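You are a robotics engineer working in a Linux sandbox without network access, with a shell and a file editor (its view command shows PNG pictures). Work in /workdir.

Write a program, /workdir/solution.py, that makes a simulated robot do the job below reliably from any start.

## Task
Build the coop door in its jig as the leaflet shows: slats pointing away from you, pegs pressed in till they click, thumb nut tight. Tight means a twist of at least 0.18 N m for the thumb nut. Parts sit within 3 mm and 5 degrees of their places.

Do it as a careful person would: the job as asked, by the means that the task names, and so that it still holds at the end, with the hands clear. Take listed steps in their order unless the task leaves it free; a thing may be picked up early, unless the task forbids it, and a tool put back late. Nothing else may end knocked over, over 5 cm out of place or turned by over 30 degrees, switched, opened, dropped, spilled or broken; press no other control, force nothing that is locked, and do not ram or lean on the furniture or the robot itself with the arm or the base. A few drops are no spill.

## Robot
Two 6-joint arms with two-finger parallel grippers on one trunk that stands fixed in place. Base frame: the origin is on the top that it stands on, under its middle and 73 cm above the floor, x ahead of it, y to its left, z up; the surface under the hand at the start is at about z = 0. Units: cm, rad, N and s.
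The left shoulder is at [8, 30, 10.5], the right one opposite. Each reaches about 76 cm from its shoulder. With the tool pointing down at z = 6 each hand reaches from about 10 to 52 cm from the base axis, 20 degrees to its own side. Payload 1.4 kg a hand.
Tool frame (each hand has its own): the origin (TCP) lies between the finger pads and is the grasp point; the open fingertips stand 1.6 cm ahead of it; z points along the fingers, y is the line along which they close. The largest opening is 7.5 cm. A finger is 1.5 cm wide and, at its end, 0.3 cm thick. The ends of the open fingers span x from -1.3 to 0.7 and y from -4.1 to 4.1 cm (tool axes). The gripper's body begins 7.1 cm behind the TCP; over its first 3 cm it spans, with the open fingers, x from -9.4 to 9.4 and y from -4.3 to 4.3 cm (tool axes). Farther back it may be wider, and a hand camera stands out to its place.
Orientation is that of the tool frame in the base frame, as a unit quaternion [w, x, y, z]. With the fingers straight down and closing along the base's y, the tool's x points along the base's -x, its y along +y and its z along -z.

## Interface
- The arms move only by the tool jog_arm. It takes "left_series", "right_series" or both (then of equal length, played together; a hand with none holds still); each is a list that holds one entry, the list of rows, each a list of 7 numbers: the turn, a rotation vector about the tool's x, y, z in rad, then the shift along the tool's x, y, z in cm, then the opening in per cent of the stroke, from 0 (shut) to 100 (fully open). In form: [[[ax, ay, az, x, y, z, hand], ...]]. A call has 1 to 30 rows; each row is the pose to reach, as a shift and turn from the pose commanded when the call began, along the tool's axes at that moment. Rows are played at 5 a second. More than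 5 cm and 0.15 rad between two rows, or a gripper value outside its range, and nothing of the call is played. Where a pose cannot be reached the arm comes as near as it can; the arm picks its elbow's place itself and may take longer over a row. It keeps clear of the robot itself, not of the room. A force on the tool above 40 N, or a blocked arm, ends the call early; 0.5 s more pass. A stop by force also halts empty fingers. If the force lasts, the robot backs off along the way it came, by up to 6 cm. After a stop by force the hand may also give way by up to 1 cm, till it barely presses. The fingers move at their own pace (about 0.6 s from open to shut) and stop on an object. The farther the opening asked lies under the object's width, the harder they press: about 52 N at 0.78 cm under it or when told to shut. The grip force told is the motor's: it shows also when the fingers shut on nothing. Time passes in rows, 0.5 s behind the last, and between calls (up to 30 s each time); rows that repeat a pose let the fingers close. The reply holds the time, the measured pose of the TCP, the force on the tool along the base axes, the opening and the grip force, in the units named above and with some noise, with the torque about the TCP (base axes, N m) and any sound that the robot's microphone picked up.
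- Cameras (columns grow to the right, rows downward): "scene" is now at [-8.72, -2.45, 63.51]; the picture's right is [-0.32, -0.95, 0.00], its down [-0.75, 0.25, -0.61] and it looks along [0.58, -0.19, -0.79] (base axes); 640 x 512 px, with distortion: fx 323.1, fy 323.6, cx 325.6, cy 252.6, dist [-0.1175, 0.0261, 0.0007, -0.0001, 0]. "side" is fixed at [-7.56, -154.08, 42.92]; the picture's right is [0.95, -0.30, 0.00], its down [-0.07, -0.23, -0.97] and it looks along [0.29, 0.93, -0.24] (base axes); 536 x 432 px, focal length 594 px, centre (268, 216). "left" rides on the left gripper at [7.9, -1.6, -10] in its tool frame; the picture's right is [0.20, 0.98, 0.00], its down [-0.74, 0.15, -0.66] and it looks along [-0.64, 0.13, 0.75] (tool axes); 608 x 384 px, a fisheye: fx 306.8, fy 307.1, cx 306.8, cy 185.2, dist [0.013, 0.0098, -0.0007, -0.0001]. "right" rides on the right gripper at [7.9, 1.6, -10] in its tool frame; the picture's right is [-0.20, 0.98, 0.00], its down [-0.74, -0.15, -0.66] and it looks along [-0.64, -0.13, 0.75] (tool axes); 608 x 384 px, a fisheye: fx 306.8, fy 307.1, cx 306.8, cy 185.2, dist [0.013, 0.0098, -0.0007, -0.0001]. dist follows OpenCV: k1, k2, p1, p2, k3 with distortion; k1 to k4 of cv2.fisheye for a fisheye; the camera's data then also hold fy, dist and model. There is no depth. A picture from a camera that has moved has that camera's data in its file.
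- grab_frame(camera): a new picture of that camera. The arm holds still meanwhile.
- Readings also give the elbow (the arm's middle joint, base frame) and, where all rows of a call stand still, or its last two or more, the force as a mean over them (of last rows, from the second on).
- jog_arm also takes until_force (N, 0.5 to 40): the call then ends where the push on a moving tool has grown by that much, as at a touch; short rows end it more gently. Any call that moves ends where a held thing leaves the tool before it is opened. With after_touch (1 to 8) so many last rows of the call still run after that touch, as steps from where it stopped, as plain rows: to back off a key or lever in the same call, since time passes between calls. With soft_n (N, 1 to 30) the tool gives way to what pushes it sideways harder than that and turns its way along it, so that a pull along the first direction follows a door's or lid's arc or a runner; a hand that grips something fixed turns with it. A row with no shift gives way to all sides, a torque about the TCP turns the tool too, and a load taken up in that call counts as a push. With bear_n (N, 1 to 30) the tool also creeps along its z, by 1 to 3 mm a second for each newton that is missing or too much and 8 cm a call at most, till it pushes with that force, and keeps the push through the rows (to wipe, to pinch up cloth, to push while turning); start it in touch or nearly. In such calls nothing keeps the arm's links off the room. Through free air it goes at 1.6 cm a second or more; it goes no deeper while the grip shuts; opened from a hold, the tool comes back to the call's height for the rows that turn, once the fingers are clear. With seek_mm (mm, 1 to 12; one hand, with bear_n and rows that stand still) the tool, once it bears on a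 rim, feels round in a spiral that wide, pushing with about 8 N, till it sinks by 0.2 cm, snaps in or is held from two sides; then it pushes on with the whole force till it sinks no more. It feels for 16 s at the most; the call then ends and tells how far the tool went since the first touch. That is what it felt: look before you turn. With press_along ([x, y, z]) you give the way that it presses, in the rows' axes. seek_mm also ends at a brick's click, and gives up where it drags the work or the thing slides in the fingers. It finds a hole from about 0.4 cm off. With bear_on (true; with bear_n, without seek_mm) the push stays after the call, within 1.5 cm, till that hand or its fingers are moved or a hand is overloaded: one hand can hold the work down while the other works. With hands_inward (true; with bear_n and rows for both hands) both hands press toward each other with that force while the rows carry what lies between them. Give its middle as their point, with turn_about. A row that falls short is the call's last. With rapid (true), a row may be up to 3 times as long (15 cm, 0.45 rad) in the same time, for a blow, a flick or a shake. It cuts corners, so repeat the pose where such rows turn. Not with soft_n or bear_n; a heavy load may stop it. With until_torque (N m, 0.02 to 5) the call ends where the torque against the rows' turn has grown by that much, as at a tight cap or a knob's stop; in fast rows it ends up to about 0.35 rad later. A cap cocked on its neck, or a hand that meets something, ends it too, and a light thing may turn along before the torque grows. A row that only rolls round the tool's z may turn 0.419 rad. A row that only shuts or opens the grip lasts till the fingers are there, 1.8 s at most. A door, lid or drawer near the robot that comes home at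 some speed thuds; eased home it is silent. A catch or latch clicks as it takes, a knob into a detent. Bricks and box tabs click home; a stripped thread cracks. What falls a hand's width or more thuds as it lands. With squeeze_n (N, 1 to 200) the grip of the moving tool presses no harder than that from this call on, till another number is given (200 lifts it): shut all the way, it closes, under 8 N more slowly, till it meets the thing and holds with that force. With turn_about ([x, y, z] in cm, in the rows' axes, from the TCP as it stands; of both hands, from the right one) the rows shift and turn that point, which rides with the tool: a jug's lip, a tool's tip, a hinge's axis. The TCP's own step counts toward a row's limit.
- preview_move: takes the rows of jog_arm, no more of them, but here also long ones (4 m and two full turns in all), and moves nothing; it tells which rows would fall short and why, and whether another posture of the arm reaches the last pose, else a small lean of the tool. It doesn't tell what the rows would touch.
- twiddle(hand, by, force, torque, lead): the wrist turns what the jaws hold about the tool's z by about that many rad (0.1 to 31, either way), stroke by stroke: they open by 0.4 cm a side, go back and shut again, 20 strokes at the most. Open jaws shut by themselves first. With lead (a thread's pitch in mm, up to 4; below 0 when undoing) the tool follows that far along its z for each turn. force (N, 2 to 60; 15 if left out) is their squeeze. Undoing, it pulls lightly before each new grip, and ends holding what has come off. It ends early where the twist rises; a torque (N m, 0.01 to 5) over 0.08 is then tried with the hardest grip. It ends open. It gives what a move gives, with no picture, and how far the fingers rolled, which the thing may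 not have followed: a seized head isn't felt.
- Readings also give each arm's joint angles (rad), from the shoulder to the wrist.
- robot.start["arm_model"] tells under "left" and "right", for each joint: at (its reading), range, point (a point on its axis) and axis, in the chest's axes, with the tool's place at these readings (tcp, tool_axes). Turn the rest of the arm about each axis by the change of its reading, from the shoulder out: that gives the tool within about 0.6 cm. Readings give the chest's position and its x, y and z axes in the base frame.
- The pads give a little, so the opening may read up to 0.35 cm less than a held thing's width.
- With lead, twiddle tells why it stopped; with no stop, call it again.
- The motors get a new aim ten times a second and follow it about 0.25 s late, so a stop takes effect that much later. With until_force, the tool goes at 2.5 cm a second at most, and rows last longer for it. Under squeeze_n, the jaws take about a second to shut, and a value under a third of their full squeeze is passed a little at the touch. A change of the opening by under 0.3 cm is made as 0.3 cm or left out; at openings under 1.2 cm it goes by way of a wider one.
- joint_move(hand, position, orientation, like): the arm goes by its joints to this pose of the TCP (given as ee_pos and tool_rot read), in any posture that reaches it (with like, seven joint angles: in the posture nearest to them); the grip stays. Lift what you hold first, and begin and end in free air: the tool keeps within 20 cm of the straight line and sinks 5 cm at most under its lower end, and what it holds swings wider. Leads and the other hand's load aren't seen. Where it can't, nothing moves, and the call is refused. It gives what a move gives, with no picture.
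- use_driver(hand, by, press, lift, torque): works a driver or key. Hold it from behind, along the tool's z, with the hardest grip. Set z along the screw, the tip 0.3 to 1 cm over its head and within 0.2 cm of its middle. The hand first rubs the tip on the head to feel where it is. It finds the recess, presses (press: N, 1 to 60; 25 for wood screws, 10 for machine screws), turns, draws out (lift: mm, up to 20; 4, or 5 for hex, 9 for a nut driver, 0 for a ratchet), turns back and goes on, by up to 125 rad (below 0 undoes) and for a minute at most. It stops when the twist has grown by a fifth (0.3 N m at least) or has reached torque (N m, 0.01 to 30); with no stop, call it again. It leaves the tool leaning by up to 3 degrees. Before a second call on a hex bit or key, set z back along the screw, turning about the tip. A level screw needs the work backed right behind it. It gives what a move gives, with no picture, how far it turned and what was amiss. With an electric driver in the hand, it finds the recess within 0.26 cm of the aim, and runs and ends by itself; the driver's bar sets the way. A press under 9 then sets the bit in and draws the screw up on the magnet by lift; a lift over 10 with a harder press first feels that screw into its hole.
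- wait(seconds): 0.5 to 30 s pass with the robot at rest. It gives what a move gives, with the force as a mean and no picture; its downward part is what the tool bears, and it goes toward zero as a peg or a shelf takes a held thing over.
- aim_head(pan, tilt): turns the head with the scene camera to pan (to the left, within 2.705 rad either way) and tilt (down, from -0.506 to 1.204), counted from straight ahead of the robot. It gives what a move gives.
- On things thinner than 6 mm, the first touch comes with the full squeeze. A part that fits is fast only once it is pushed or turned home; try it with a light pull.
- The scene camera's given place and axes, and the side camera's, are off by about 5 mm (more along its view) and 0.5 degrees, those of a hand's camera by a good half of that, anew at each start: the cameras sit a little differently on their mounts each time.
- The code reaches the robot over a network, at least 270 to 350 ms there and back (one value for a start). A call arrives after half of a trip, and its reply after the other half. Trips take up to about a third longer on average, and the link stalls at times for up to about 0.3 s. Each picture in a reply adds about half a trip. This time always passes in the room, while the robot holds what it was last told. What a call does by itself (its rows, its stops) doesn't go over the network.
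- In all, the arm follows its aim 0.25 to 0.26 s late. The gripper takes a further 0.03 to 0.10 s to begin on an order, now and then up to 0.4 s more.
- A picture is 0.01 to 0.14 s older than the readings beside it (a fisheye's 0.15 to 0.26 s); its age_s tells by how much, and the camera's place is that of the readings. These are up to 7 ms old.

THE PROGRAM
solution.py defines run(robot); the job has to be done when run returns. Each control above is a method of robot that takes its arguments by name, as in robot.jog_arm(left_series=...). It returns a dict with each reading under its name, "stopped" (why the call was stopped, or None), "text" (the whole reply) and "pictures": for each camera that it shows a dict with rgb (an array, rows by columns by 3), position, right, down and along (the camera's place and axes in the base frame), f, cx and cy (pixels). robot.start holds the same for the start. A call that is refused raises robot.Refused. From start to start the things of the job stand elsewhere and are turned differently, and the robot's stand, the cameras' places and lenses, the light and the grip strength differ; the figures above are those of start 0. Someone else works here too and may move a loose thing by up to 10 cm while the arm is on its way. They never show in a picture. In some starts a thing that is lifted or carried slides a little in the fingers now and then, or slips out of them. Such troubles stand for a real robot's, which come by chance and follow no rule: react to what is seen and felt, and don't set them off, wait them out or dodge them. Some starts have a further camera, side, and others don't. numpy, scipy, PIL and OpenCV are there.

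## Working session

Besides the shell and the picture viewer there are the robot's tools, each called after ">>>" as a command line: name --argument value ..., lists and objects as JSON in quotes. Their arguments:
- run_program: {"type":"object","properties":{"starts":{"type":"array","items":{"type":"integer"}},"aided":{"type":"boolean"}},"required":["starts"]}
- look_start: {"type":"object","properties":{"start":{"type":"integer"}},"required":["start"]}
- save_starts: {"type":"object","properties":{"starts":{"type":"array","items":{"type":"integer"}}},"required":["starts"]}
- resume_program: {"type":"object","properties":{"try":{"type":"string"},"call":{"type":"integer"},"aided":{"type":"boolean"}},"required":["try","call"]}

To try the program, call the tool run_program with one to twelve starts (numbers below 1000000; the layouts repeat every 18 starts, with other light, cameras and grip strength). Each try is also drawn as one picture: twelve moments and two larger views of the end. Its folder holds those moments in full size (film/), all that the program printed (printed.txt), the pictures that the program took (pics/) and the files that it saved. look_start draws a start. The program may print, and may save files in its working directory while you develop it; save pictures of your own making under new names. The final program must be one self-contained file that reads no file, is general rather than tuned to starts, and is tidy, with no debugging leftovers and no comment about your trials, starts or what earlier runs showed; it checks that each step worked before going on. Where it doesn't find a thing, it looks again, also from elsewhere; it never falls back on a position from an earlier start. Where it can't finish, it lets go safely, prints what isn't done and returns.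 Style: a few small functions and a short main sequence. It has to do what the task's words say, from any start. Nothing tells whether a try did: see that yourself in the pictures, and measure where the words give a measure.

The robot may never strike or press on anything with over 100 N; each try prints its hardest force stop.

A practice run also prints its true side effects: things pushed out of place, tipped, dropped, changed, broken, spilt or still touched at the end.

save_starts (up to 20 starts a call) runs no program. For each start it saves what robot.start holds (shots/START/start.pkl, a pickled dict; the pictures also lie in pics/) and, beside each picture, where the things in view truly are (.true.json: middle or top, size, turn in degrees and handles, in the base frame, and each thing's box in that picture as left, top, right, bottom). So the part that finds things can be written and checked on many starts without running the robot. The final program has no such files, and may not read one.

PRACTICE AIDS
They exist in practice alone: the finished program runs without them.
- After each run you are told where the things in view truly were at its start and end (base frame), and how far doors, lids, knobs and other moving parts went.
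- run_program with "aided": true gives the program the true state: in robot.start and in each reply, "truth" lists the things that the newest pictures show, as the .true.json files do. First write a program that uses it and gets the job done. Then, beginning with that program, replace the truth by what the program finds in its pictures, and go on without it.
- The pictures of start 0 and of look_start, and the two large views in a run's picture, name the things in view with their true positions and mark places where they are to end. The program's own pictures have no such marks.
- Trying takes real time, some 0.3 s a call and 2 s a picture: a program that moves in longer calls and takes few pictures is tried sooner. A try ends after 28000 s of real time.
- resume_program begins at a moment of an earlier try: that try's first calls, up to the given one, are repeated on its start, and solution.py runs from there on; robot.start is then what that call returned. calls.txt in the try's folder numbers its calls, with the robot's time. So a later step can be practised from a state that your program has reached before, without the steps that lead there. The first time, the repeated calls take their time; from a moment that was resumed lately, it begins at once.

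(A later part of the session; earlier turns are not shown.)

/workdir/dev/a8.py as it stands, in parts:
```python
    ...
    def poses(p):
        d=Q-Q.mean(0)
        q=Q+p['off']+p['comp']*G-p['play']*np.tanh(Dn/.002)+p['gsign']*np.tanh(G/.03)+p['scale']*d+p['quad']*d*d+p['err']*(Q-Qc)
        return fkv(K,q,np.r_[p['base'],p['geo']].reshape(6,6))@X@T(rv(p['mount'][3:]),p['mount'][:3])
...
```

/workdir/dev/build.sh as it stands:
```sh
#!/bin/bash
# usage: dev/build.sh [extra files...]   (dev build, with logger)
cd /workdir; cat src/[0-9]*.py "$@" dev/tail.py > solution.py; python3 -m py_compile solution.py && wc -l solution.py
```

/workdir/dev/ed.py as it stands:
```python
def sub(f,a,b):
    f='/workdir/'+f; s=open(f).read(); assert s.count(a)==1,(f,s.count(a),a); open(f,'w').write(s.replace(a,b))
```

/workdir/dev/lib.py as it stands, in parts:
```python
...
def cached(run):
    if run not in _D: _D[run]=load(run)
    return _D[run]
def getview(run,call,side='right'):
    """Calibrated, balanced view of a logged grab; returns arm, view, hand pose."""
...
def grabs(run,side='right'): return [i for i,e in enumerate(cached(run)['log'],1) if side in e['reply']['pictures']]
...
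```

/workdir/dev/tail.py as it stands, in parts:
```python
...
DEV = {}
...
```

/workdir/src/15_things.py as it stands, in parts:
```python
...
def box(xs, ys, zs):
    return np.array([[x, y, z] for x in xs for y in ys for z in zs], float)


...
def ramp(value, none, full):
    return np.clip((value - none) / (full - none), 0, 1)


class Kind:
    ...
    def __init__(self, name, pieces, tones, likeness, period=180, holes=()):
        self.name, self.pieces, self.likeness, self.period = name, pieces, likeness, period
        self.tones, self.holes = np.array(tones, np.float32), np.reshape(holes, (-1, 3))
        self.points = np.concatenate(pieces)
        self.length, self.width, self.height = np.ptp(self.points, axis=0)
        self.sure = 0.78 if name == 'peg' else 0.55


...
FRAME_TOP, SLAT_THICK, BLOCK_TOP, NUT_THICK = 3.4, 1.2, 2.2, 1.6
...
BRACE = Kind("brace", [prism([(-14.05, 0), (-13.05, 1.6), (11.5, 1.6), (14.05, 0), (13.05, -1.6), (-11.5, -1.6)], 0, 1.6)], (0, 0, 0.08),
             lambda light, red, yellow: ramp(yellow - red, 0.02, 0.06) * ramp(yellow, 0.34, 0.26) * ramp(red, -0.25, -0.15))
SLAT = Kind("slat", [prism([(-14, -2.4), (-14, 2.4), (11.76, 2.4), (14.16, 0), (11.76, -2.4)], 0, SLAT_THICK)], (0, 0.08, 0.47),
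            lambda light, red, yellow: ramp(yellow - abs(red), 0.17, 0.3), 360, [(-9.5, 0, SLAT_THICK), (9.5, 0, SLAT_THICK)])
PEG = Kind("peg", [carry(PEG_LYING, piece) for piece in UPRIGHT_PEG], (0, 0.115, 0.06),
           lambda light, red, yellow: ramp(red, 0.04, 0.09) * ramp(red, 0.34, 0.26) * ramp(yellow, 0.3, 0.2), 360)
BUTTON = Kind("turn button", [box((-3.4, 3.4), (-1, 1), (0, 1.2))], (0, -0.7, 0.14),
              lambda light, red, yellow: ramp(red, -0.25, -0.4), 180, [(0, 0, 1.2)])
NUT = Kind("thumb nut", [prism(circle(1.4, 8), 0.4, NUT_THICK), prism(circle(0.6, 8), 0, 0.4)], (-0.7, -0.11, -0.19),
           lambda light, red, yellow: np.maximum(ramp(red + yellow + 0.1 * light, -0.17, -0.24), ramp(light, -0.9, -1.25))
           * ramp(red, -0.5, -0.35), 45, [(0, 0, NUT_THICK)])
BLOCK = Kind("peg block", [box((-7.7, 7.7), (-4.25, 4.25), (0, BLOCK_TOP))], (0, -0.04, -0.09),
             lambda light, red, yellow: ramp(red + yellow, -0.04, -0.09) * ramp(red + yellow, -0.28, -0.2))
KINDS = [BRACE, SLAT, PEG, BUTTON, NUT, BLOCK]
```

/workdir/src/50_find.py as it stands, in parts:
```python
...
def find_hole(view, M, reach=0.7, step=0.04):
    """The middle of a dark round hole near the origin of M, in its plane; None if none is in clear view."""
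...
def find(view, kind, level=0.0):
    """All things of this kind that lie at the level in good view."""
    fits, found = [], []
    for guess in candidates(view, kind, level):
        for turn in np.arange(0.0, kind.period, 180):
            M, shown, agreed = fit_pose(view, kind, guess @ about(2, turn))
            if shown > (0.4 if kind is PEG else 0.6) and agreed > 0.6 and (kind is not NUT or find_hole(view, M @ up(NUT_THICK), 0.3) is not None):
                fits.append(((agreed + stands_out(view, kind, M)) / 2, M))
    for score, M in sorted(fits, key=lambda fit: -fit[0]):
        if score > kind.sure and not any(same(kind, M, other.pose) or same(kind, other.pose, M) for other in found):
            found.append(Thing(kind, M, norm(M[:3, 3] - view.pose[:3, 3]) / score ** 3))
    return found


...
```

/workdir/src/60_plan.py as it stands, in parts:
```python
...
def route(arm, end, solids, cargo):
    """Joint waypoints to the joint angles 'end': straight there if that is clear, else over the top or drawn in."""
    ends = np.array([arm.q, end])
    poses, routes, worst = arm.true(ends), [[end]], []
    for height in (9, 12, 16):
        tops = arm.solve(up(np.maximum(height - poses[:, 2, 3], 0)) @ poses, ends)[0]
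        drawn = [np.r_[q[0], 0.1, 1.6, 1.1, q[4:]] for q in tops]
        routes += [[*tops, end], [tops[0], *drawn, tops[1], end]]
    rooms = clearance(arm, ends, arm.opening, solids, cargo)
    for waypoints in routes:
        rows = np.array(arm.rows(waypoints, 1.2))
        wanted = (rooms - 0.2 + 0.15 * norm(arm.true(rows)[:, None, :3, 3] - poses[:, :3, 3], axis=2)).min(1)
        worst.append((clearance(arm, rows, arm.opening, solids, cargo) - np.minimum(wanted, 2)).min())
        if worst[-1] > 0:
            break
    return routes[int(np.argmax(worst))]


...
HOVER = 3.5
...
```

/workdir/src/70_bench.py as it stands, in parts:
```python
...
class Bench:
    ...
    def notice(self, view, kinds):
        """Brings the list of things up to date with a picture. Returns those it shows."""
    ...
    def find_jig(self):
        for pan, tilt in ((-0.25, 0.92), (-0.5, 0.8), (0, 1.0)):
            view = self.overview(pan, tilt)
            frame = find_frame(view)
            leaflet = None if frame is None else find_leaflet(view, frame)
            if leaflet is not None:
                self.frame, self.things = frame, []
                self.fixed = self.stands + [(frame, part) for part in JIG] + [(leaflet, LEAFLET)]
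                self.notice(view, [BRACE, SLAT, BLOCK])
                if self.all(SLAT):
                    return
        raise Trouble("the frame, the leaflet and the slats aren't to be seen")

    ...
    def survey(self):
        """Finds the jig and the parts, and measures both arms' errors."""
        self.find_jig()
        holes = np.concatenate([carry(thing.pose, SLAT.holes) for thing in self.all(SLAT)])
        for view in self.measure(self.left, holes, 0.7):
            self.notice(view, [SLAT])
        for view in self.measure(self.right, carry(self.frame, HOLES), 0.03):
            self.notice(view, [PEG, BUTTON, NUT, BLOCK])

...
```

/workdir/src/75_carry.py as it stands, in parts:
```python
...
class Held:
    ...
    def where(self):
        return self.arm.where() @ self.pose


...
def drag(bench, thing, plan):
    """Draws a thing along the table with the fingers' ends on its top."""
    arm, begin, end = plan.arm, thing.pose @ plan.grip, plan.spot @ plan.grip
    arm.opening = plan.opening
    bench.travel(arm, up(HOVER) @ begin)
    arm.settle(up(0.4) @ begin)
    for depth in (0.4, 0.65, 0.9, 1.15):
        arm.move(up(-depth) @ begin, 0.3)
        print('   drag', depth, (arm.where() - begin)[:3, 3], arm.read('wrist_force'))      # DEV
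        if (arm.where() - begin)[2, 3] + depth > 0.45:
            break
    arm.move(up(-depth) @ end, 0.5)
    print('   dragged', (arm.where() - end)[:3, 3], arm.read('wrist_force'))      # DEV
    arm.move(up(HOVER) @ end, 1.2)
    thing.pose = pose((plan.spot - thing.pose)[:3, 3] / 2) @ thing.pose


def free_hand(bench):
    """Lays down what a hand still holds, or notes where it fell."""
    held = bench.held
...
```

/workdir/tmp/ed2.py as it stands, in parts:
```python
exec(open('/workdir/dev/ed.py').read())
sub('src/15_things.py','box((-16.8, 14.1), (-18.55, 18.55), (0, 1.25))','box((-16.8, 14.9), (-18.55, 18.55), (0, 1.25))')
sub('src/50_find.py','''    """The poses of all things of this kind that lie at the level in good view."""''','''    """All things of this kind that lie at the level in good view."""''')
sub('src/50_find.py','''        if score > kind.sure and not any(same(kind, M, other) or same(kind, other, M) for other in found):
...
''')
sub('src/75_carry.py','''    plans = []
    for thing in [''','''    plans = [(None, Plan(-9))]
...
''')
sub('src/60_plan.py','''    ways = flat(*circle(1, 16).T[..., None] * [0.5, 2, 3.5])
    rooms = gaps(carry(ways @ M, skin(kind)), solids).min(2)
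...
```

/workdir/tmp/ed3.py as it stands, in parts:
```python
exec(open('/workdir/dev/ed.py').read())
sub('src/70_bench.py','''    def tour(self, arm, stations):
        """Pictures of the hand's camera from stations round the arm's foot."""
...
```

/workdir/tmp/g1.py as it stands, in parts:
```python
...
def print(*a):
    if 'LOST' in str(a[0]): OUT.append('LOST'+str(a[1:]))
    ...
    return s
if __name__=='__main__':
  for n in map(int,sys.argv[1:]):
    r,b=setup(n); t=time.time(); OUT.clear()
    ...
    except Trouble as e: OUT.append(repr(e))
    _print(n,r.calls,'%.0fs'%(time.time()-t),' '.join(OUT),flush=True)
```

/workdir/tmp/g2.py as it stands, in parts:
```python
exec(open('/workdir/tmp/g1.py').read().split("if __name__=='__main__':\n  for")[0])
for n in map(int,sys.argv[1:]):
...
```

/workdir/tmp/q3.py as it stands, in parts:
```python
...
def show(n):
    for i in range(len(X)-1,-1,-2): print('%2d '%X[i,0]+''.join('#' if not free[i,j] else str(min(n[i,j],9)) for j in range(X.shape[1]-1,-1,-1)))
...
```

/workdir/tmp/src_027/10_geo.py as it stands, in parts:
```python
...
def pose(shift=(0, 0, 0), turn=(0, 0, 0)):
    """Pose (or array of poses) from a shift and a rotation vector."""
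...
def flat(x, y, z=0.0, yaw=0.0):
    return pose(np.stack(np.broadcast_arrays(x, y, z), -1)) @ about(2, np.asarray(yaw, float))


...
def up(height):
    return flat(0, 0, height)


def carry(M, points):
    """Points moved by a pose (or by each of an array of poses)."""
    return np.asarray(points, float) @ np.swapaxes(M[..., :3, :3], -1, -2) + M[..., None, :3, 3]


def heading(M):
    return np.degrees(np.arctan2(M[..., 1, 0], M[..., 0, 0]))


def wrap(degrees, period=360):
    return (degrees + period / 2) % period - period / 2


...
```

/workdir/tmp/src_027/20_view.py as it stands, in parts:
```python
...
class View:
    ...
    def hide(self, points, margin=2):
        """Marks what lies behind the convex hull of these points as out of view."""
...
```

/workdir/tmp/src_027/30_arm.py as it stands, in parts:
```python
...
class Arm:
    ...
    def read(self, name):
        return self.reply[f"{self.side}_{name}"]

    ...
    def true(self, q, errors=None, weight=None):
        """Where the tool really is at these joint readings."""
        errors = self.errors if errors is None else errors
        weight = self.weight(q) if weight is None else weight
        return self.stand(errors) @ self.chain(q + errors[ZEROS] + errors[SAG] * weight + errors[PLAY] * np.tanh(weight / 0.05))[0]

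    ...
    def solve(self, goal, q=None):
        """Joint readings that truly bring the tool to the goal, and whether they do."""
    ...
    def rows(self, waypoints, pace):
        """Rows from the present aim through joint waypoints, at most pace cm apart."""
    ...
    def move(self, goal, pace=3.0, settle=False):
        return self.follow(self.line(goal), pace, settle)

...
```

View /workdir/tmp/a.png

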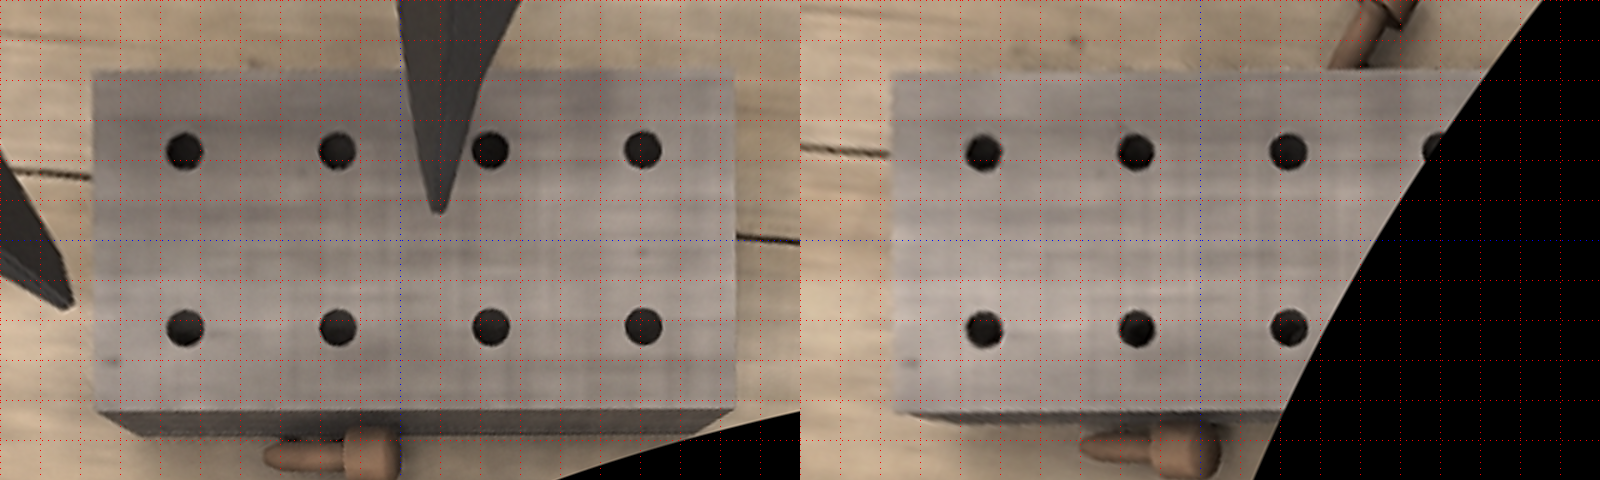

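```bash
cd /workdir && export OMP_NUM_THREADS=1 && cat > tmp/ed4.py <<'E'
exec(open('/workdir/dev/ed.py').read())
sub('src/15_things.py','''[box((-7.7, 7.7), (-4.25, 4.25), (0, BLOCK_TOP))]''','''[box((-8, 8), (-4.2, 4.2), (0, BLOCK_TOP))]''')
sub('src/15_things.py','''ramp(red + yellow, -0.28, -0.2))
''','''ramp(red + yellow, -0.28, -0.2),
             180, box((-5.7, -1.9, 1.9, 5.7), (-2.2, 2.2), [BLOCK_TOP]))
''')
sub('src/15_things.py','''        self.sure = 0.78 if name == 'peg' else 0.55
''','''        # How much of one has to be in view, and how well it has to fit, to count as found.
        self.in_view, self.sure = {"peg": (0.4, 0.78), "peg block": (0.3, 0.7)}.get(name, (0.6, 0.55))
''')
sub('src/50_find.py','shown > (0.4 if kind is PEG else 0.6) and','shown > kind.in_view and')
sub('src/75_carry.py','''    for depth in (0.4, 0.65, 0.9, 1.15):''','''    for depth in np.arange(0.4, 1.2, 0.15):''')
sub('src/75_carry.py','''depth > 0.45:''','''depth > 0.24:''')
sub('src/75_carry.py','''    arm.move(up(-depth) @ end, 0.5)
    print('   dragged', (arm.where() - end)[:3, 3], arm.read('wrist_force'))      # DEV
    arm.move(up(HOVER) @ end, 1.2)
''','''    arm.move(up(-depth) @ end, 0.5)
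    print('   dragged', (arm.where() - end)[:3, 3], arm.read('wrist_force'))      # DEV
    arm.move(flat(*(end - arm.where())[:2, 3], -depth) @ end, 0.5)
    print('   dragged', (arm.where() - end)[:3, 3], arm.read('wrist_force'))      # DEV
    stop = flat(*(arm.where() - end)[:2, 3]) @ end
    for height, pace in ((-0.3, 0.5), (HOVER, 1.2)):
        arm.move(up(height) @ stop, pace)
''')
E
python3 tmp/ed4.py; cat > tmp/q16.py <<'E'
exec(open('/workdir/dev/lib.py').read())
D=cached('029_start32'); D['extra']['states']={0:cached('027_start32')['extra']['states'][529]}
for run,cs,P in (('029_start32',(68,77,82,87),None),('027_start32',None,(32.6,-61.9)),('027_start21',None,(28,-57.5)),('027_start35',None,(28,-57.5))):
  out=[]
  for c in cs or grabs(run):
    a,view,hand=getview(run,c)
    for M,corners in view.fixed: view.hide(carry(M,corners))
    for t in find(view,BLOCK):
        e=t.pose[:2,3]-(view.frame[:2,3]-[37,-19])-(P or (0,0)); out.append('%d:%.1f,%.1f,%d d%.0f'%(c,*e,round(wrap(heading(t.pose)-90,180)),t.doubt))
  print(run,' | '.join(out))
E
python3 tmp/q16.py
```

```text
029_start32 68:32.7,-62.0,-5 d26 | 77:31.6,-61.9,-5 d25 | 82:32.5,-63.4,-4 d35 | 87:32.4,-63.4,-4 d29
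027_start32 47:-0.0,-2.1,-5 d111 | 49:-0.0,-1.9,-6 d56 | 54:-0.1,-1.9,-5 d65 | 56:0.1,-0.1,-5 d33 | 60:-0.0,-1.8,-6 d57 | 62:0.2,-0.1,-5 d23 | 64:0.1,-0.1,-5 d26 | 66:0.1,-0.1,-5 d29 | 73:0.1,-0.0,-5 d57 | 78:0.1,-0.1,-5 d57 | 249:-0.0,-1.5,-5 d36 | 348:-0.1,-1.8,-5 d44 | 478:-0.4,0.2,-5 d33 | 491:0.1,-0.1,-5 d33 | 574:-0.1,-2.6,-6 d53
027_start21 47:-0.0,-1.6,0 d81 | 54:-0.1,-1.1,0 d70 | 60:0.0,-1.1,1 d42 | 62:-0.0,-0.0,0 d23 | 68:-0.1,0.0,0 d65 | 78:-0.0,0.1,0 d35 | 95:-0.0,-1.5,0 d79 | 97:0.1,-1.6,0 d32 | 401:-0.1,-0.0,0 d26 | 443:2.0,0.1,0 d55 | 455:2.4,0.1,0 d70 | 556:0.0,-1.1,0 d31 | 567:0.0,-1.2,0 d57 | 596:0.0,0.1,0 d48 | 682:0.1,-2.0,0 d43 | 683:0.1,-2.0,0 d43 | 694:0.1,-1.9,0 d44 | 809:-0.1,-2.2,0 d60 | 810:-0.1,-2.2,0 d61
027_start35 60:0.2,-1.2,1 d57 | 62:0.1,0.0,0 d23 | 75:1.8,0.0,0 d87 | 78:1.4,0.0,0 d68 | 259:0.0,0.0,0 d60 | 324:1.5,0.1,0 d56 | 462:-1.4,0.1,0 d56 | 551:-0.1,1.3,-3 d61 | 564:0.1,0.1,0 d52 | 624:0.1,-2.2,0 d53 | 625:0.1,-2.2,0 d55 | 635:0.1,-2.0,0 d53 | 727:-0.2,-2.4,0 d91 | 728:-0.1,-2.4,0 d88
```

```bash
cd /workdir && export OMP_NUM_THREADS=1 && cat > tmp/ed5.py <<'E'
exec(open('/workdir/dev/ed.py').read())
sub('src/15_things.py','''        # How much of one has to be in view, and how well it has to fit, to count as found.
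        self.in_view, self.sure = {"peg": (0.4, 0.78), "peg block": (0.3, 0.7)}.get(name, (0.6, 0.55))
''','''        # To count as found: how much of one has to be in view, how well it has to fit, how many of its holes have to show.
        needs = {"peg": (0.4, 0.78, 0), "thumb nut": (0.6, 0.55, 1), "peg block": (0.3, 0.6, 3)}
        self.least_shown, self.least_score, self.least_holes = needs.get(name, (0.6, 0.55, 0))
''')
sub('src/50_find.py','''            if shown > kind.in_view and agreed > 0.6 and (kind is not NUT or find_hole(view, M @ up(NUT_THICK), 0.3) is not None):
''','''            holes = sum(find_hole(view, M @ pose(hole), 0.3) is not None for hole in kind.holes)
            if shown > kind.least_shown and agreed > 0.6 and holes >= kind.least_holes:
''')
sub('src/50_find.py','kind.sure','kind.least_score')
sub('src/70_bench.py','self.notice(view, [BRACE, SLAT, BLOCK])','self.notice(view, [BRACE, SLAT])')
sub('src/70_bench.py','self.notice(view, [PEG, BUTTON, NUT, BLOCK])','self.notice(view, [BRACE, PEG, BUTTON, NUT, BLOCK])')
E
python3 tmp/ed5.py; sed -i "s/('027_start35',None,(28,-57.5)))/('027_start35',None,(28,-57.5)),('027_start26',None,(28,-57.5)),('027_start29',None,(28,-57.5)),('027_start34',None,(28,-57.5)))/" tmp/q16.py; python3 tmp/q16.py
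```

```text
029_start32 68:32.7,-62.0,-5 d26 | 77:31.6,-61.9,-5 d25 | 82:32.5,-63.4,-4 d35 | 87:32.4,-63.4,-4 d29
027_start32 56:0.1,-0.1,-5 d33 | 62:0.2,-0.1,-5 d23 | 64:0.1,-0.1,-5 d26 | 66:0.1,-0.1,-5 d29 | 73:0.1,-0.0,-5 d57 | 78:0.1,-0.1,-5 d57 | 491:0.1,-0.1,-5 d33
027_start21 62:-0.0,-0.0,0 d23 | 68:-0.1,0.0,0 d65 | 75:-0.0,0.1,0 d99 | 78:-0.0,0.1,0 d35 | 401:-0.1,-0.0,0 d26 | 596:0.0,0.1,0 d48
027_start35 62:0.1,0.0,0 d23 | 259:0.0,0.0,0 d60 | 564:0.1,0.1,0 d52
027_start26 62:0.0,-0.0,0 d22 | 68:-0.0,-0.1,0 d63 | 78:0.1,-0.0,0 d36 | 338:0.1,-0.0,0 d65 | 478:0.0,0.0,0 d26 | 526:0.1,0.1,0 d53 | 589:0.1,-0.1,0 d32
027_start29 62:-0.0,-0.1,0 d23 | 68:-0.1,-0.1,0 d56 | 78:0.0,-0.1,0 d37 | 402:-0.1,-0.0,0 d35 | 414:0.0,-0.1,0 d59 | 449:-0.0,-0.2,0 d44 | 461:-0.0,-0.1,0 d51 | 584:-0.2,-0.1,0 d30
027_start34 54:-0.0,-0.0,0 d72 | 60:0.0,0.0,0 d53 | 62:0.0,-0.0,0 d24 | 68:-0.0,-0.1,0 d49 | 75:0.0,-0.0,0 d104 | 78:-0.0,-0.1,0 d36 | 318:0.0,-0.0,0 d26 | 436:0.0,0.0,0 d68 | 450:0.1,0.0,0 d31 | 491:0.1,0.1,0 d31 | 600:-0.0,-0.1,0 d30
```

```bash
cd /workdir && export OMP_NUM_THREADS=1 && cat > tmp/ed6.py <<'E'
exec(open('/workdir/dev/ed.py').read())
sub('src/60_plan.py','''    poses, routes, worst = arm.true(ends), [[end]], []
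    for height in (9, 12, 16):
        tops = arm.solve(up(np.maximum(height - poses[:, 2, 3], 0)) @ poses, ends)[0]
        drawn = [np.r_[q[0], 0.1, 1.6, 1.1, q[4:]] for q in tops]
        routes += [[*tops, end], [tops[0], *drawn, tops[1], end]]
''','''    poses, worst = arm.true(ends), []
    tops = [arm.solve(up(np.maximum(height - poses[:, 2, 3], 0)) @ poses, ends)[0] for height in (8, 10, 12, 14, 16)]
    routes = [[end]] + [[*top, end] for top in tops]
    routes += [[top[0], *(np.r_[q[0], 0.1, 1.6, 1.1, q[4:]] for q in top), top[1], end] for top in tops[::2]]
''')
E
python3 tmp/ed6.py; cat >> tmp/g1.py <<'E'
E
python3 - <<'E'
s=open('/workdir/tmp/g1.py').read()
if '_route=' not in s:
    s=s.replace("if __name__=='__main__':\n  for n","""_route=route; HS=[]
def route(arm,end,solids,cargo):
    w=_route(arm,end,solids,cargo)
    if len(cargo): HS.append('%d/%.0f'%(len(w),arm.true(np.array(arm.rows(w,1.2)))[:,2,3].max()))
    return w
if __name__=='__main__':\n  for n""").replace("' '.join(OUT),flush=True)","' '.join(OUT),'\\n   ',' '.join(HS),flush=True); HS.clear()")
    open('/workdir/tmp/g1.py','w').write(s)
E
(python3 tmp/g1.py 4 6 12 > tmp/g1a.txt 2>&1 & python3 tmp/g1.py 9 13 15 > tmp/g1b.txt 2>&1; wait); cat tmp/g1a.txt tmp/g1b.txt | cut -c1-600
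```

```text
4 423 69s br1.0 slR0.9 sl1.0 slL0.9 sl1.0 slL0.9 sl1.0 slL0.9 sl1.0 pe0.9 peR0.9 pe1.0 peR0.9 pe0.9 peR0.9 pe0.9 peR0.9 pe0.9 peR0.7 pe0.8 peR0.9 pe1.0 peR0.9 pe1.0 tuR0.9 tu1.0 thR0.9 th1.0 
    3/12 3/10 3/11 1/6 3/11 1/6 3/10 1/6 3/10 3/12 3/9 3/13 1/5 3/12 1/5 3/15 1/5 3/16 3/8 3/12 1/6 3/13 1/5 3/16 1/5 3/11 1/6 3/12
6 408 74s br1.0 sl0.3 slL1.0 sl1.0 slL0.9 sl1.0 slL0.9 sl1.0 pe0.7 peR0.9 pe0.9 peR0.9 pe1.0 peR0.8 pe0.8 peR0.8 pe0.9 peR0.8 pe0.9 peR0.6 pe0.9 peR0.7 pe0.8 tu1.0 th1.0 
    5/18 3/9 3/10 3/10 1/6 3/10 1/5 3/10 3/12 1/5 3/13 3/14 3/14 1/5 3/13 3/8 3/10 3/8 3/14 3/8 5/20 3/8 3/18 3/12 3/13
12 371 54s br1.0 sl1.0 sl0.8 slL0.9 sl1.0 slL0.9 sl1.0 pe0.8 pe0.8 pe1.0 peR0.9 pe1.0 peR0.8 pe0.9 peR0.9 pe1.0 peR0.9 pe0.9 peR0.2[37 -39 -1 g-0 l0 t0] pe0.9 tu1.0 thR0.9 th1.0 
    3/12 3/12 3/18 1/5 3/10 3/8 3/10 3/12 3/14 3/13 3/14 3/14 1/5 3/12 5/17 3/16 1/5 3/16 1/5 3/16 1/12 1/6 3/13
9 381 50s br1.0 sl1.0 sl1.0 slL0.9 sl1.0 slL0.9 sl1.0 pe0.9 pe0.9 peR0.9 pe0.9 peR0.9 pe0.9 peR0.9 pe0.9 peR0.9 pe0.9 peR0.8 pe0.9 peR0.5 pe0.9 tuR0.9 tu1.0 th0.9 
    3/13 3/14 3/10 1/6 3/10 1/6 3/10 3/10 3/12 1/5 3/13 3/8 3/15 1/6 3/12 1/5 3/19 3/8 3/16 1/6 3/15 3/8 3/12 3/13
13 380 51s br1.0 sl1.0 slL0.9 sl1.0 slL1.0 sl1.0 slL0.9 sl1.0 pe0.9 pe0.5 pe1.0 peR0.9 pe0.9 peR0.7 pe1.0 peR0.8 pe0.7 peR0.8 pe0.9 peR0.7 pe0.9 tuR0.9 tu1.0 th1.0 
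    5/16 3/11 1/6 3/11 5/16 3/11 1/5 3/10 3/12 3/14 3/14 3/10 3/15 1/6 3/16 1/5 3/15 3/9 5/20 1/5 5/21 1/7 3/11 3/13
15 401 71s br1.0 sl0.7 slR1.0 sl1.0 slL0.9 sl1.0 slL0.9 sl1.0 pe0.9 peR0.9 pe0.9 peR0.9 pe0.9 peR0.8 pe0.8 peR0.8 pe1.0 peR0.9 pe1.0 peR0.8 pe0.9 peR0.2 pe1.0 tu1.0 thR0.9 th1.0 
    3/13 3/20 3/10 3/11 1/6 3/10 1/6 3/10 3/10 1/5 3/11 1/6 3/15 1/5 3/13 1/5 3/14 1/5 3/16 3/8 5/20 1/5 3/16 3/11 1/6 3/12
```

```bash
cd /workdir && export OMP_NUM_THREADS=1 && cp -r src tmp/src_030 && dev/build.sh dev/rs.py dev/e7.py
```

```text
1635 solution.py
```

>>> run_program --starts '[36,37,40,41,42,45,46,48,49,51]' --aided true

```text
start 36: the program ran to its end; ended at 2414 s after 685 calls; force stops 0; side effects: none; picture: runs/030_start36/film.png
truly, at the start (base frame, cm): pointed brace middle [37.0, -43.5, 0.8], turned 0.0 degrees; pointed slat middle [37.5, 4.8, 0.6], turned -86.0 degrees; pointed slat middle [34.4, 14.0, 0.6], turned -94.0 degrees; pointed slat middle [29.9, 23.9, 0.6], turned -86.0 degrees; pointed slat middle [42.9, 32.5, 0.6], turned -86.0 degrees; turn button middle [47.3, -49.6, 0.6], turned -75.0 degrees; wooden peg middle [39.4, -61.5, 0.7], turned 19.0 degrees; wooden peg middle [39.3, -52.5, 0.7], turned -15.0 degrees; wooden peg middle [16.3, -46.4, 0.7], turned 130.0 degrees; wooden peg middle [42.8, -72.2, 0.7], turned 4.0 degrees; wooden peg middle [30.2, -69.8, 0.7], turned -55.0 degrees; wooden peg middle [28.1, -38.7, 0.7], turned -8.0 degrees; wooden peg middle [22.0, -70.3, 0.7], turned 36.0 degrees; wooden peg middle [7.8, -49.1, 0.7], turned -22.0 degrees; thumb nut middle [46.9, -63.0, 0.8], turned 51.0 degrees; peg block middle [28.0, -57.5, 1.1], turned -90.0 degrees
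truly, at the end (base frame, cm): pointed brace middle [37.1, -19.0, 2.5], turned -58.0 degrees; pointed slat middle [37.1, -22.2, 4.0], turned -90.0 degrees; pointed slat middle [37.1, -28.3, 4.0], turned -90.0 degrees; pointed slat middle [37.1, -15.9, 4.0], turned -90.0 degrees; pointed slat middle [37.1, -9.7, 4.0], turned -90.0 degrees; turn button middle [37.1, -33.1, 5.4], turned -90.0 degrees; wooden peg middle [27.5, -22.2, 4.0], turned -175.0 degrees; wooden peg middle [46.5, -28.4, 4.0], turned -101.0 degrees; wooden peg middle [27.5, -28.4, 4.0], turned -117.0 degrees; wooden peg middle [46.5, -16.0, 4.0], turned 134.0 degrees; wooden peg middle [46.5, -9.8, 4.0], turned 144.0 degrees; wooden peg middle [27.5, -9.8, 4.0], turned 161.0 degrees; wooden peg middle [27.5, -16.0, 4.0], turned 145.0 degrees; wooden peg middle [46.5, -22.2, 4.0], turned 107.0 degrees; thumb nut middle [37.0, -33.1, 6.8], turned -1.0 degrees; peg block middle [28.0, -57.5, 1.1], turned -90.0 degrees
calls 685 cpu 123

start 37: the program ran to its end; ended at 2461 s after 708 calls; force stops 0; side effects: none; picture: runs/030_start37/film.png
truly, at the start (base frame, cm): pointed brace middle [27.9, -41.5, 0.8], turned -179.0 degrees; pointed slat middle [43.9, 5.3, 0.6], turned -88.0 degrees; pointed slat middle [26.3, 13.2, 0.6], turned -87.0 degrees; pointed slat middle [42.5, 22.1, 0.6], turned -87.0 degrees; pointed slat middle [36.2, 34.2, 0.6], turned 86.0 degrees; turn button middle [18.7, -54.9, 0.6], turned 176.0 degrees; wooden peg middle [51.8, -61.3, 0.7], turned -30.0 degrees; wooden peg middle [56.3, -46.1, 0.7], turned 159.0 degrees; wooden peg middle [60.0, -61.2, 0.7], turned 172.0 degrees; wooden peg middle [37.0, -49.4, 0.7], turned 34.0 degrees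; wooden peg middle [52.9, -51.6, 0.7], turned -119.0 degrees; wooden peg middle [41.0, -63.5, 0.7], turned -111.0 degrees; wooden peg middle [34.9, -69.1, 0.7], turned -170.0 degrees; wooden peg middle [39.3, -72.9, 0.7], turned 14.0 degrees; thumb nut middle [7.4, -54.7, 0.8], turned 67.0 degrees; peg block middle [28.0, -57.5, 1.1], turned -90.0 degrees
truly, at the end (base frame, cm): pointed brace middle [37.1, -19.1, 2.5], turned 122.0 degrees; pointed slat middle [37.1, -28.4, 4.0], turned -90.0 degrees; pointed slat middle [37.2, -22.2, 4.0], turned -90.0 degrees; pointed slat middle [37.1, -16.0, 4.0], turned -90.0 degrees; pointed slat middle [37.1, -9.8, 4.0], turned -90.0 degrees; turn button middle [37.1, -33.1, 5.4], turned -91.0 degrees; wooden peg middle [46.5, -22.2, 4.0], turned 105.0 degrees; wooden peg middle [27.5, -28.4, 4.0], turned -74.0 degrees; wooden peg middle [27.5, -16.0, 4.0], turned 85.0 degrees; wooden peg middle [46.6, -9.8, 4.0], turned 114.0 degrees; wooden peg middle [27.5, -22.2, 4.0], turned 128.0 degrees; wooden peg middle [46.5, -28.4, 4.0], turned -94.0 degrees; wooden peg middle [27.6, -9.8, 4.0], turned 125.0 degrees; wooden peg middle [46.5, -16.0, 4.0], turned 116.0 degrees; thumb nut middle [37.0, -33.1, 6.8], turned 84.0 degrees; peg block middle [28.0, -57.5, 1.1], turned -90.0 degrees
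calls 708 cpu 105

start 40: the program ran to its end; ended at 2496 s after 717 calls; force stops 0; side effects: none; picture: runs/030_start40/film.png
truly, at the start (base frame, cm): pointed brace middle [37.0, -43.5, 0.8], turned 0.0 degrees; pointed slat middle [36.0, 4.3, 0.6], turned 86.0 degrees; pointed slat middle [43.2, 12.7, 0.6], turned -89.0 degrees; pointed slat middle [39.4, 21.9, 0.6], turned -94.0 degrees; pointed slat middle [41.7, 34.7, 0.6], turned -68.0 degrees; turn button middle [48.2, -57.4, 0.6], turned 133.0 degrees; wooden peg middle [40.6, -59.3, 0.7], turned -46.0 degrees; wooden peg middle [61.8, -46.4, 0.7], turned 128.0 degrees; wooden peg middle [41.9, -48.0, 0.7], turned 23.0 degrees; wooden peg middle [35.4, -49.5, 0.7], turned -167.0 degrees; wooden peg middle [33.4, -40.5, 0.7], turned 176.0 degrees; wooden peg middle [8.7, -44.1, 0.7], turned -154.0 degrees; wooden peg middle [18.4, -44.2, 0.7], turned -44.0 degrees; wooden peg middle [15.9, -58.4, 0.7], turned -144.0 degrees; thumb nut middle [33.6, -73.1, 0.8], turned -134.0 degrees; peg block middle [28.0, -57.5, 1.1], turned -90.0 degrees
truly, at the end (base frame, cm): pointed brace middle [37.1, -19.1, 2.5], turned -58.0 degrees; pointed slat middle [37.1, -28.4, 4.0], turned -90.0 degrees; pointed slat middle [37.2, -22.2, 4.0], turned -90.0 degrees; pointed slat middle [37.1, -16.0, 4.0], turned -90.0 degrees; pointed slat middle [37.1, -9.8, 4.0], turned -90.0 degrees; turn button middle [37.0, -33.0, 5.4], turned 90.0 degrees; wooden peg middle [46.5, -22.2, 4.0], turned 110.0 degrees; wooden peg middle [27.5, -22.2, 4.0], turned 156.0 degrees; wooden peg middle [46.5, -16.0, 4.0], turned 105.0 degrees; wooden peg middle [46.5, -9.8, 4.0], turned 107.0 degrees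; wooden peg middle [46.5, -28.4, 4.0], turned 65.0 degrees; wooden peg middle [27.5, -16.0, 4.0], turned 176.0 degrees; wooden peg middle [27.5, -28.4, 4.0], turned -116.0 degrees; wooden peg middle [27.5, -9.8, 4.0], turned 95.0 degrees; thumb nut middle [37.0, -33.1, 6.8], turned 83.0 degrees; peg block middle [28.0, -57.5, 1.1], turned -90.0 degrees
calls 717 cpu 118

start 41: the program ran to its end; ended at 2774 s after 796 calls; force stops 0; side effects: none; picture: runs/030_start41/film.png
truly, at the start (base frame, cm): pointed brace middle [30.3, -42.2, 0.8], turned 2.0 degrees; pointed slat middle [37.2, 4.8, 0.6], turned -81.0 degrees; pointed slat middle [37.6, 14.3, 0.6], turned -92.0 degrees; pointed slat middle [27.4, 23.8, 0.6], turned -94.0 degrees; pointed slat middle [39.6, 35.8, 0.6], turned 97.0 degrees; turn button middle [39.9, -54.7, 0.6], turned 134.0 degrees; wooden peg middle [57.3, -39.5, 0.7], turned 64.0 degrees; wooden peg middle [7.2, -44.3, 0.7], turned -104.0 degrees; wooden peg middle [10.6, -52.9, 0.7], turned 89.0 degrees; wooden peg middle [47.7, -56.2, 0.7], turned -142.0 degrees; wooden peg middle [18.5, -51.0, 0.7], turned -131.0 degrees; wooden peg middle [12.8, -59.1, 0.7], turned -82.0 degrees; wooden peg middle [29.6, -70.1, 0.7], turned 109.0 degrees; wooden peg middle [16.0, -65.0, 0.7], turned -96.0 degrees; thumb nut middle [36.7, -69.9, 0.8], turned -64.0 degrees; door frame middle [37.0, -19.0, 4.3], turned -90.0 degrees
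truly, at the end (base frame, cm): pointed brace middle [37.1, -19.1, 2.5], turned -58.0 degrees; pointed slat middle [37.1, -28.4, 4.0], turned -90.0 degrees; pointed slat middle [37.2, -22.2, 4.0], turned -90.0 degrees; pointed slat middle [37.2, -16.0, 4.0], turned -90.0 degrees; pointed slat middle [37.2, -9.7, 4.0], turned -90.0 degrees; turn button middle [37.1, -33.1, 5.4], turned 90.0 degrees; wooden peg middle [46.6, -28.4, 4.0], turned -144.0 degrees; wooden peg middle [27.6, -28.4, 4.0], turned 14.0 degrees; wooden peg middle [27.6, -22.2, 4.0], turned 174.0 degrees; wooden peg middle [46.6, -9.8, 4.0], turned 175.0 degrees; wooden peg middle [46.6, -22.2, 4.0], turned -121.0 degrees; wooden peg middle [27.6, -16.0, 4.0], turned 115.0 degrees; wooden peg middle [27.6, -9.8, 4.0], turned 95.0 degrees; wooden peg middle [46.6, -16.0, 4.0], turned -92.0 degrees; thumb nut middle [37.1, -33.1, 6.8], turned 126.0 degrees; peg block middle [28.0, -57.5, 1.1], turned -90.0 degrees
calls 796 cpu 135

start 42: the program ran to its end; ended at 2627 s after 741 calls; force stops 0; side effects: none; picture: runs/030_start42/film.png
truly, at the start (base frame, cm): pointed brace middle [53.4, -47.9, 0.8], turned 8.0 degrees; pointed slat middle [38.2, 2.9, 0.6], turned -95.0 degrees; pointed slat middle [30.4, 12.3, 0.6], turned 93.0 degrees; pointed slat middle [44.5, 20.2, 0.6], turned -88.0 degrees; pointed slat middle [31.8, 31.3, 0.6], turned -102.0 degrees; turn button middle [15.0, -39.5, 0.6], turned -84.0 degrees; wooden peg middle [34.0, -44.9, 0.7], turned -51.0 degrees; wooden peg middle [52.1, -54.4, 0.7], turned 91.0 degrees; wooden peg middle [37.5, -63.1, 0.7], turned 106.0 degrees; wooden peg middle [43.3, -38.5, 0.7], turned 173.0 degrees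; wooden peg middle [40.4, -71.4, 0.7], turned 162.0 degrees; wooden peg middle [34.4, -75.3, 0.7], turned -143.0 degrees; wooden peg middle [53.6, -65.0, 0.7], turned -22.0 degrees; wooden peg middle [9.9, -44.4, 0.7], turned 75.0 degrees; thumb nut middle [42.2, -56.8, 0.8], turned 121.0 degrees; peg block middle [28.0, -57.5, 1.1], turned -90.0 degrees
truly, at the end (base frame, cm): pointed brace middle [37.1, -19.2, 2.5], turned -58.0 degrees; pointed slat middle [37.1, -9.8, 4.0], turned -90.0 degrees; pointed slat middle [37.1, -28.3, 4.0], turned -90.0 degrees; pointed slat middle [37.1, -22.1, 4.0], turned -90.0 degrees; pointed slat middle [37.1, -15.9, 4.0], turned -90.0 degrees; turn button middle [37.0, -33.1, 5.4], turned -90.0 degrees; wooden peg middle [46.5, -22.2, 4.0], turned -154.0 degrees; wooden peg middle [27.5, -28.4, 4.0], turned -85.0 degrees; wooden peg middle [27.5, -22.2, 4.0], turned 96.0 degrees; wooden peg middle [27.5, -9.8, 4.0], turned -126.0 degrees; wooden peg middle [27.5, -16.0, 4.0], turned 175.0 degrees; wooden peg middle [46.5, -16.0, 4.0], turned -54.0 degrees; wooden peg middle [46.5, -28.4, 4.0], turned -98.0 degrees; wooden peg middle [46.5, -9.8, 4.0], turned -134.0 degrees; thumb nut middle [37.0, -33.1, 6.8], turned 40.0 degrees; peg block middle [28.0, -57.5, 1.1], turned -90.0 degrees
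calls 741 cpu 143

start 45: the program ran to its end; ended at 2594 s after 733 calls; force stops 0; side effects: none; picture: runs/030_start45/film.png
truly, at the start (base frame, cm): pointed brace middle [28.2, -42.3, 0.8], turned -8.0 degrees; pointed slat middle [36.6, 5.3, 0.6], turned -87.0 degrees; pointed slat middle [28.4, 13.0, 0.6], turned -91.0 degrees; pointed slat middle [49.5, 21.3, 0.6], turned -90.0 degrees; pointed slat middle [37.5, 33.5, 0.6], turned 75.0 degrees; turn button middle [50.9, -62.9, 0.6], turned 69.0 degrees; wooden peg middle [42.7, -49.8, 0.7], turned -83.0 degrees; wooden peg middle [21.7, -68.9, 0.7], turned 156.0 degrees; wooden peg middle [36.6, -71.9, 0.7], turned 56.0 degrees; wooden peg middle [43.9, -56.9, 0.7], turned 121.0 degrees; wooden peg middle [14.8, -54.7, 0.7], turned -94.0 degrees; wooden peg middle [42.1, -75.1, 0.7], turned -156.0 degrees; wooden peg middle [38.7, -51.7, 0.7], turned 67.0 degrees; wooden peg middle [14.5, -61.1, 0.7], turned -115.0 degrees; thumb nut middle [48.4, -46.8, 0.8], turned -173.0 degrees; peg block middle [28.0, -57.5, 1.1], turned -90.0 degrees
truly, at the end (base frame, cm): pointed brace middle [37.0, -19.1, 2.5], turned -58.0 degrees; pointed slat middle [37.1, -28.3, 4.0], turned -90.0 degrees; pointed slat middle [37.1, -22.2, 4.0], turned -90.0 degrees; pointed slat middle [37.2, -15.9, 4.0], turned -90.0 degrees; pointed slat middle [37.1, -9.8, 4.0], turned -90.0 degrees; turn button middle [37.1, -33.1, 5.4], turned -90.0 degrees; wooden peg middle [46.6, -22.2, 4.0], turned -176.0 degrees; wooden peg middle [27.6, -22.2, 4.0], turned 151.0 degrees; wooden peg middle [27.6, -16.0, 4.0], turned 131.0 degrees; wooden peg middle [46.6, -9.8, 4.0], turned 157.0 degrees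; wooden peg middle [27.6, -28.4, 4.0], turned -71.0 degrees; wooden peg middle [27.6, -9.8, 4.0], turned -174.0 degrees; wooden peg middle [46.6, -16.0, 4.0], turned -108.0 degrees; wooden peg middle [46.6, -28.4, 4.0], turned -104.0 degrees; thumb nut middle [37.0, -33.1, 6.8], turned 80.0 degrees; peg block middle [28.0, -57.5, 1.1], turned -90.0 degrees
calls 733 cpu 131

start 46: the program ran to its end; ended at 14 s after 8 calls; force stops 0; side effects: none; picture: runs/030_start46/film.png
truly, at the start (base frame, cm): pointed brace middle [38.2, -44.2, 0.8], turned 1.0 degrees; pointed slat middle [35.7, 4.7, 0.6], turned -93.0 degrees; pointed slat middle [36.4, 13.4, 0.6], turned -89.0 degrees; pointed slat middle [33.4, 22.1, 0.6], turned -91.0 degrees; pointed slat middle [47.1, 33.4, 0.6], turned 81.0 degrees; turn button middle [13.5, -41.6, 0.6], turned 147.0 degrees; wooden peg middle [39.3, -38.5, 0.7], turned 159.0 degrees; wooden peg middle [44.3, -51.7, 0.7], turned 75.0 degrees; wooden peg middle [47.3, -39.3, 0.7], turned 126.0 degrees; wooden peg middle [31.1, -68.8, 0.7], turned -147.0 degrees; wooden peg middle [19.7, -57.5, 0.7], turned 102.0 degrees; wooden peg middle [36.1, -51.7, 0.7], turned -13.0 degrees; wooden peg middle [37.2, -63.7, 0.7], turned -44.0 degrees; wooden peg middle [14.2, -56.9, 0.7], turned 64.0 degrees; thumb nut middle [25.0, -75.2, 0.8], turned 83.0 degrees; peg block middle [28.0, -57.5, 1.1], turned -90.0 degrees
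truly, at the end (base frame, cm): pointed brace middle [38.2, -44.2, 0.8], turned 1.0 degrees; pointed slat middle [35.7, 4.7, 0.6], turned -93.0 degrees; pointed slat middle [36.4, 13.4, 0.6], turned -89.0 degrees; pointed slat middle [33.4, 22.1, 0.6], turned -91.0 degrees; pointed slat middle [47.1, 33.4, 0.6], turned 81.0 degrees; turn button middle [13.5, -41.6, 0.6], turned 147.0 degrees; wooden peg middle [39.3, -38.5, 0.7], turned 159.0 degrees; wooden peg middle [44.3, -51.7, 0.7], turned 75.0 degrees; wooden peg middle [47.3, -39.3, 0.7], turned 126.0 degrees; wooden peg middle [31.1, -68.8, 0.7], turned -147.0 degrees; wooden peg middle [19.7, -57.5, 0.7], turned 102.0 degrees; wooden peg middle [36.1, -51.7, 0.7], turned -13.0 degrees; wooden peg middle [37.2, -63.7, 0.7], turned -44.0 degrees; wooden peg middle [14.2, -56.9, 0.7], turned 64.0 degrees; thumb nut middle [25.0, -75.2, 0.8], turned 83.0 degrees; peg block middle [28.0, -57.5, 1.1], turned -90.0 degrees
TROUBLE survey the frame, the leaflet and the slats aren't to be seen
calls 8 cpu 0

start 48: the program ran to its end; ended at 2409 s after 697 calls; force stops 0; side effects: none; picture: runs/030_start48/film.png
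truly, at the start (base frame, cm): pointed brace middle [35.1, -44.6, 0.8], turned 178.0 degrees; pointed slat middle [36.6, 5.5, 0.6], turned -90.0 degrees; pointed slat middle [39.2, 13.0, 0.6], turned -94.0 degrees; pointed slat middle [38.7, 21.7, 0.6], turned -91.0 degrees; pointed slat middle [27.2, 30.4, 0.6], turned -82.0 degrees; turn button middle [44.4, -68.1, 0.6], turned -149.0 degrees; wooden peg middle [37.4, -39.0, 0.7], turned -1.0 degrees; wooden peg middle [34.2, -67.1, 0.7], turned -119.0 degrees; wooden peg middle [12.5, -47.1, 0.7], turned 35.0 degrees; wooden peg middle [14.8, -62.8, 0.7], turned 68.0 degrees; wooden peg middle [3.8, -43.6, 0.7], turned 150.0 degrees; wooden peg middle [37.7, -54.2, 0.7], turned -101.0 degrees; wooden peg middle [14.4, -68.5, 0.7], turned -21.0 degrees; wooden peg middle [55.1, -55.8, 0.7], turned 118.0 degrees; thumb nut middle [52.5, -66.7, 0.8], turned 130.0 degrees; peg block middle [28.0, -57.5, 1.1], turned -90.0 degrees
truly, at the end (base frame, cm): pointed brace middle [37.1, -19.1, 2.5], turned 122.0 degrees; pointed slat middle [37.2, -28.4, 4.0], turned -90.0 degrees; pointed slat middle [37.1, -22.1, 4.0], turned -90.0 degrees; pointed slat middle [37.2, -16.0, 4.0], turned -90.0 degrees; pointed slat middle [37.1, -9.7, 4.0], turned -90.0 degrees; turn button middle [37.0, -33.1, 5.4], turned -90.0 degrees; wooden peg middle [27.5, -9.8, 4.0], turned 145.0 degrees; wooden peg middle [46.5, -22.2, 4.0], turned 120.0 degrees; wooden peg middle [46.5, -9.8, 4.0], turned -110.0 degrees; wooden peg middle [27.5, -16.0, 4.0], turned 174.0 degrees; wooden peg middle [27.5, -22.2, 4.0], turned 128.0 degrees; wooden peg middle [46.5, -28.4, 4.0], turned -99.0 degrees; wooden peg middle [46.5, -16.0, 4.0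], turned 128.0 degrees; wooden peg middle [27.5, -28.4, 4.0], turned -96.0 degrees; thumb nut middle [37.0, -33.1, 6.8], turned 63.0 degrees; peg block middle [28.0, -57.5, 1.1], turned -90.0 degrees
calls 697 cpu 122

start 49: the program ran to its end; ended at 2518 s after 721 calls; force stops 0; side effects: none; picture: runs/030_start49/film.png
truly, at the start (base frame, cm): pointed brace middle [46.3, -44.0, 0.8], turned -2.0 degrees; pointed slat middle [36.8, 4.1, 0.6], turned -92.0 degrees; pointed slat middle [44.6, 14.2, 0.6], turned -86.0 degrees; pointed slat middle [26.5, 22.1, 0.6], turned -93.0 degrees; pointed slat middle [35.0, 32.7, 0.6], turned -77.0 degrees; turn button middle [61.5, -51.0, 0.6], turned -95.0 degrees; wooden peg middle [26.0, -74.9, 0.7], turned 25.0 degrees; wooden peg middle [46.2, -70.3, 0.7], turned 121.0 degrees; wooden peg middle [41.7, -50.5, 0.7], turned -24.0 degrees; wooden peg middle [54.2, -53.3, 0.7], turned -61.0 degrees; wooden peg middle [10.1, -50.5, 0.7], turned -8.0 degrees; wooden peg middle [12.2, -40.6, 0.7], turned 1.0 degrees; wooden peg middle [37.6, -57.9, 0.7], turned 142.0 degrees; wooden peg middle [24.7, -43.5, 0.7], turned -121.0 degrees; thumb nut middle [43.2, -55.4, 0.8], turned 32.0 degrees; peg block middle [28.0, -57.5, 1.1], turned -90.0 degrees
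truly, at the end (base frame, cm): pointed brace middle [37.1, -19.0, 2.5], turned -58.0 degrees; pointed slat middle [37.1, -28.3, 4.0], turned -90.0 degrees; pointed slat middle [37.1, -22.2, 4.0], turned -90.0 degrees; pointed slat middle [37.1, -16.0, 4.0], turned -90.0 degrees; pointed slat middle [37.1, -9.8, 4.0], turned -90.0 degrees; turn button middle [37.0, -33.0, 5.4], turned -90.0 degrees; wooden peg middle [27.5, -9.8, 4.0], turned 128.0 degrees; wooden peg middle [27.5, -16.0, 4.0], turned 119.0 degrees; wooden peg middle [46.5, -28.4, 4.0], turned -100.0 degrees; wooden peg middle [46.5, -22.2, 4.0], turned 105.0 degrees; wooden peg middle [46.5, -16.0, 4.0], turned -92.0 degrees; wooden peg middle [27.5, -28.4, 4.0], turned -78.0 degrees; wooden peg middle [27.5, -22.2, 4.0], turned 125.0 degrees; wooden peg middle [46.5, -9.8, 4.0], turned 85.0 degrees; thumb nut middle [37.0, -33.1, 6.8], turned -50.0 degrees; peg block middle [28.0, -57.5, 1.1], turned -90.0 degrees
calls 721 cpu 114

start 51: the program ran to its end; ended at 2754 s after 768 calls; force stops 0; side effects: none; picture: runs/030_start51/film.png
truly, at the start (base frame, cm): pointed brace middle [23.4, -44.6, 0.8], turned 176.0 degrees; pointed slat middle [23.6, 6.9, 0.6], turned 89.0 degrees; pointed slat middle [39.7, 13.7, 0.6], turned -90.0 degrees; pointed slat middle [42.6, 25.3, 0.6], turned -73.0 degrees; pointed slat middle [31.8, 36.9, 0.6], turned 88.0 degrees; turn button middle [42.4, -52.2, 0.6], turned 134.0 degrees; wooden peg middle [20.7, -72.4, 0.7], turned -61.0 degrees; wooden peg middle [18.0, -63.2, 0.7], turned -137.0 degrees; wooden peg middle [38.0, -39.0, 0.7], turned 15.0 degrees; wooden peg middle [18.2, -51.1, 0.7], turned 160.0 degrees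; wooden peg middle [43.4, -45.7, 0.7], turned -139.0 degrees; wooden peg middle [41.8, -72.1, 0.7], turned 131.0 degrees; wooden peg middle [44.3, -66.0, 0.7], turned -15.0 degrees; wooden peg middle [37.7, -61.4, 0.7], turned 158.0 degrees; thumb nut middle [56.4, -52.5, 0.8], turned -8.0 degrees; peg block middle [28.0, -57.5, 1.1], turned -90.0 degrees
truly, at the end (base frame, cm): pointed brace middle [37.1, -19.1, 2.5], turned 122.0 degrees; pointed slat middle [37.1, -28.3, 4.0], turned -90.0 degrees; pointed slat middle [37.1, -22.1, 4.0], turned -90.0 degrees; pointed slat middle [37.1, -15.9, 4.0], turned -90.0 degrees; pointed slat middle [37.1, -9.8, 4.0], turned -90.0 degrees; turn button middle [37.0, -33.1, 5.4], turned 90.0 degrees; wooden peg middle [46.5, -28.3, 4.0], turned -98.0 degrees; wooden peg middle [27.5, -22.2, 4.0], turned 160.0 degrees; wooden peg middle [27.5, -9.8, 4.0], turned 38.0 degrees; wooden peg middle [46.5, -15.9, 4.0], turned -107.0 degrees; wooden peg middle [46.5, -22.1, 4.0], turned -151.0 degrees; wooden peg middle [27.5, -16.0, 4.0], turned 119.0 degrees; wooden peg middle [27.5, -28.4, 4.0], turned -75.0 degrees; wooden peg middle [46.5, -9.7, 4.0], turned 85.0 degrees; thumb nut middle [37.0, -33.0, 6.8], turned 87.0 degrees; peg block middle [28.0, -57.5, 1.1], turned -90.0 degrees
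calls 768 cpu 146
```

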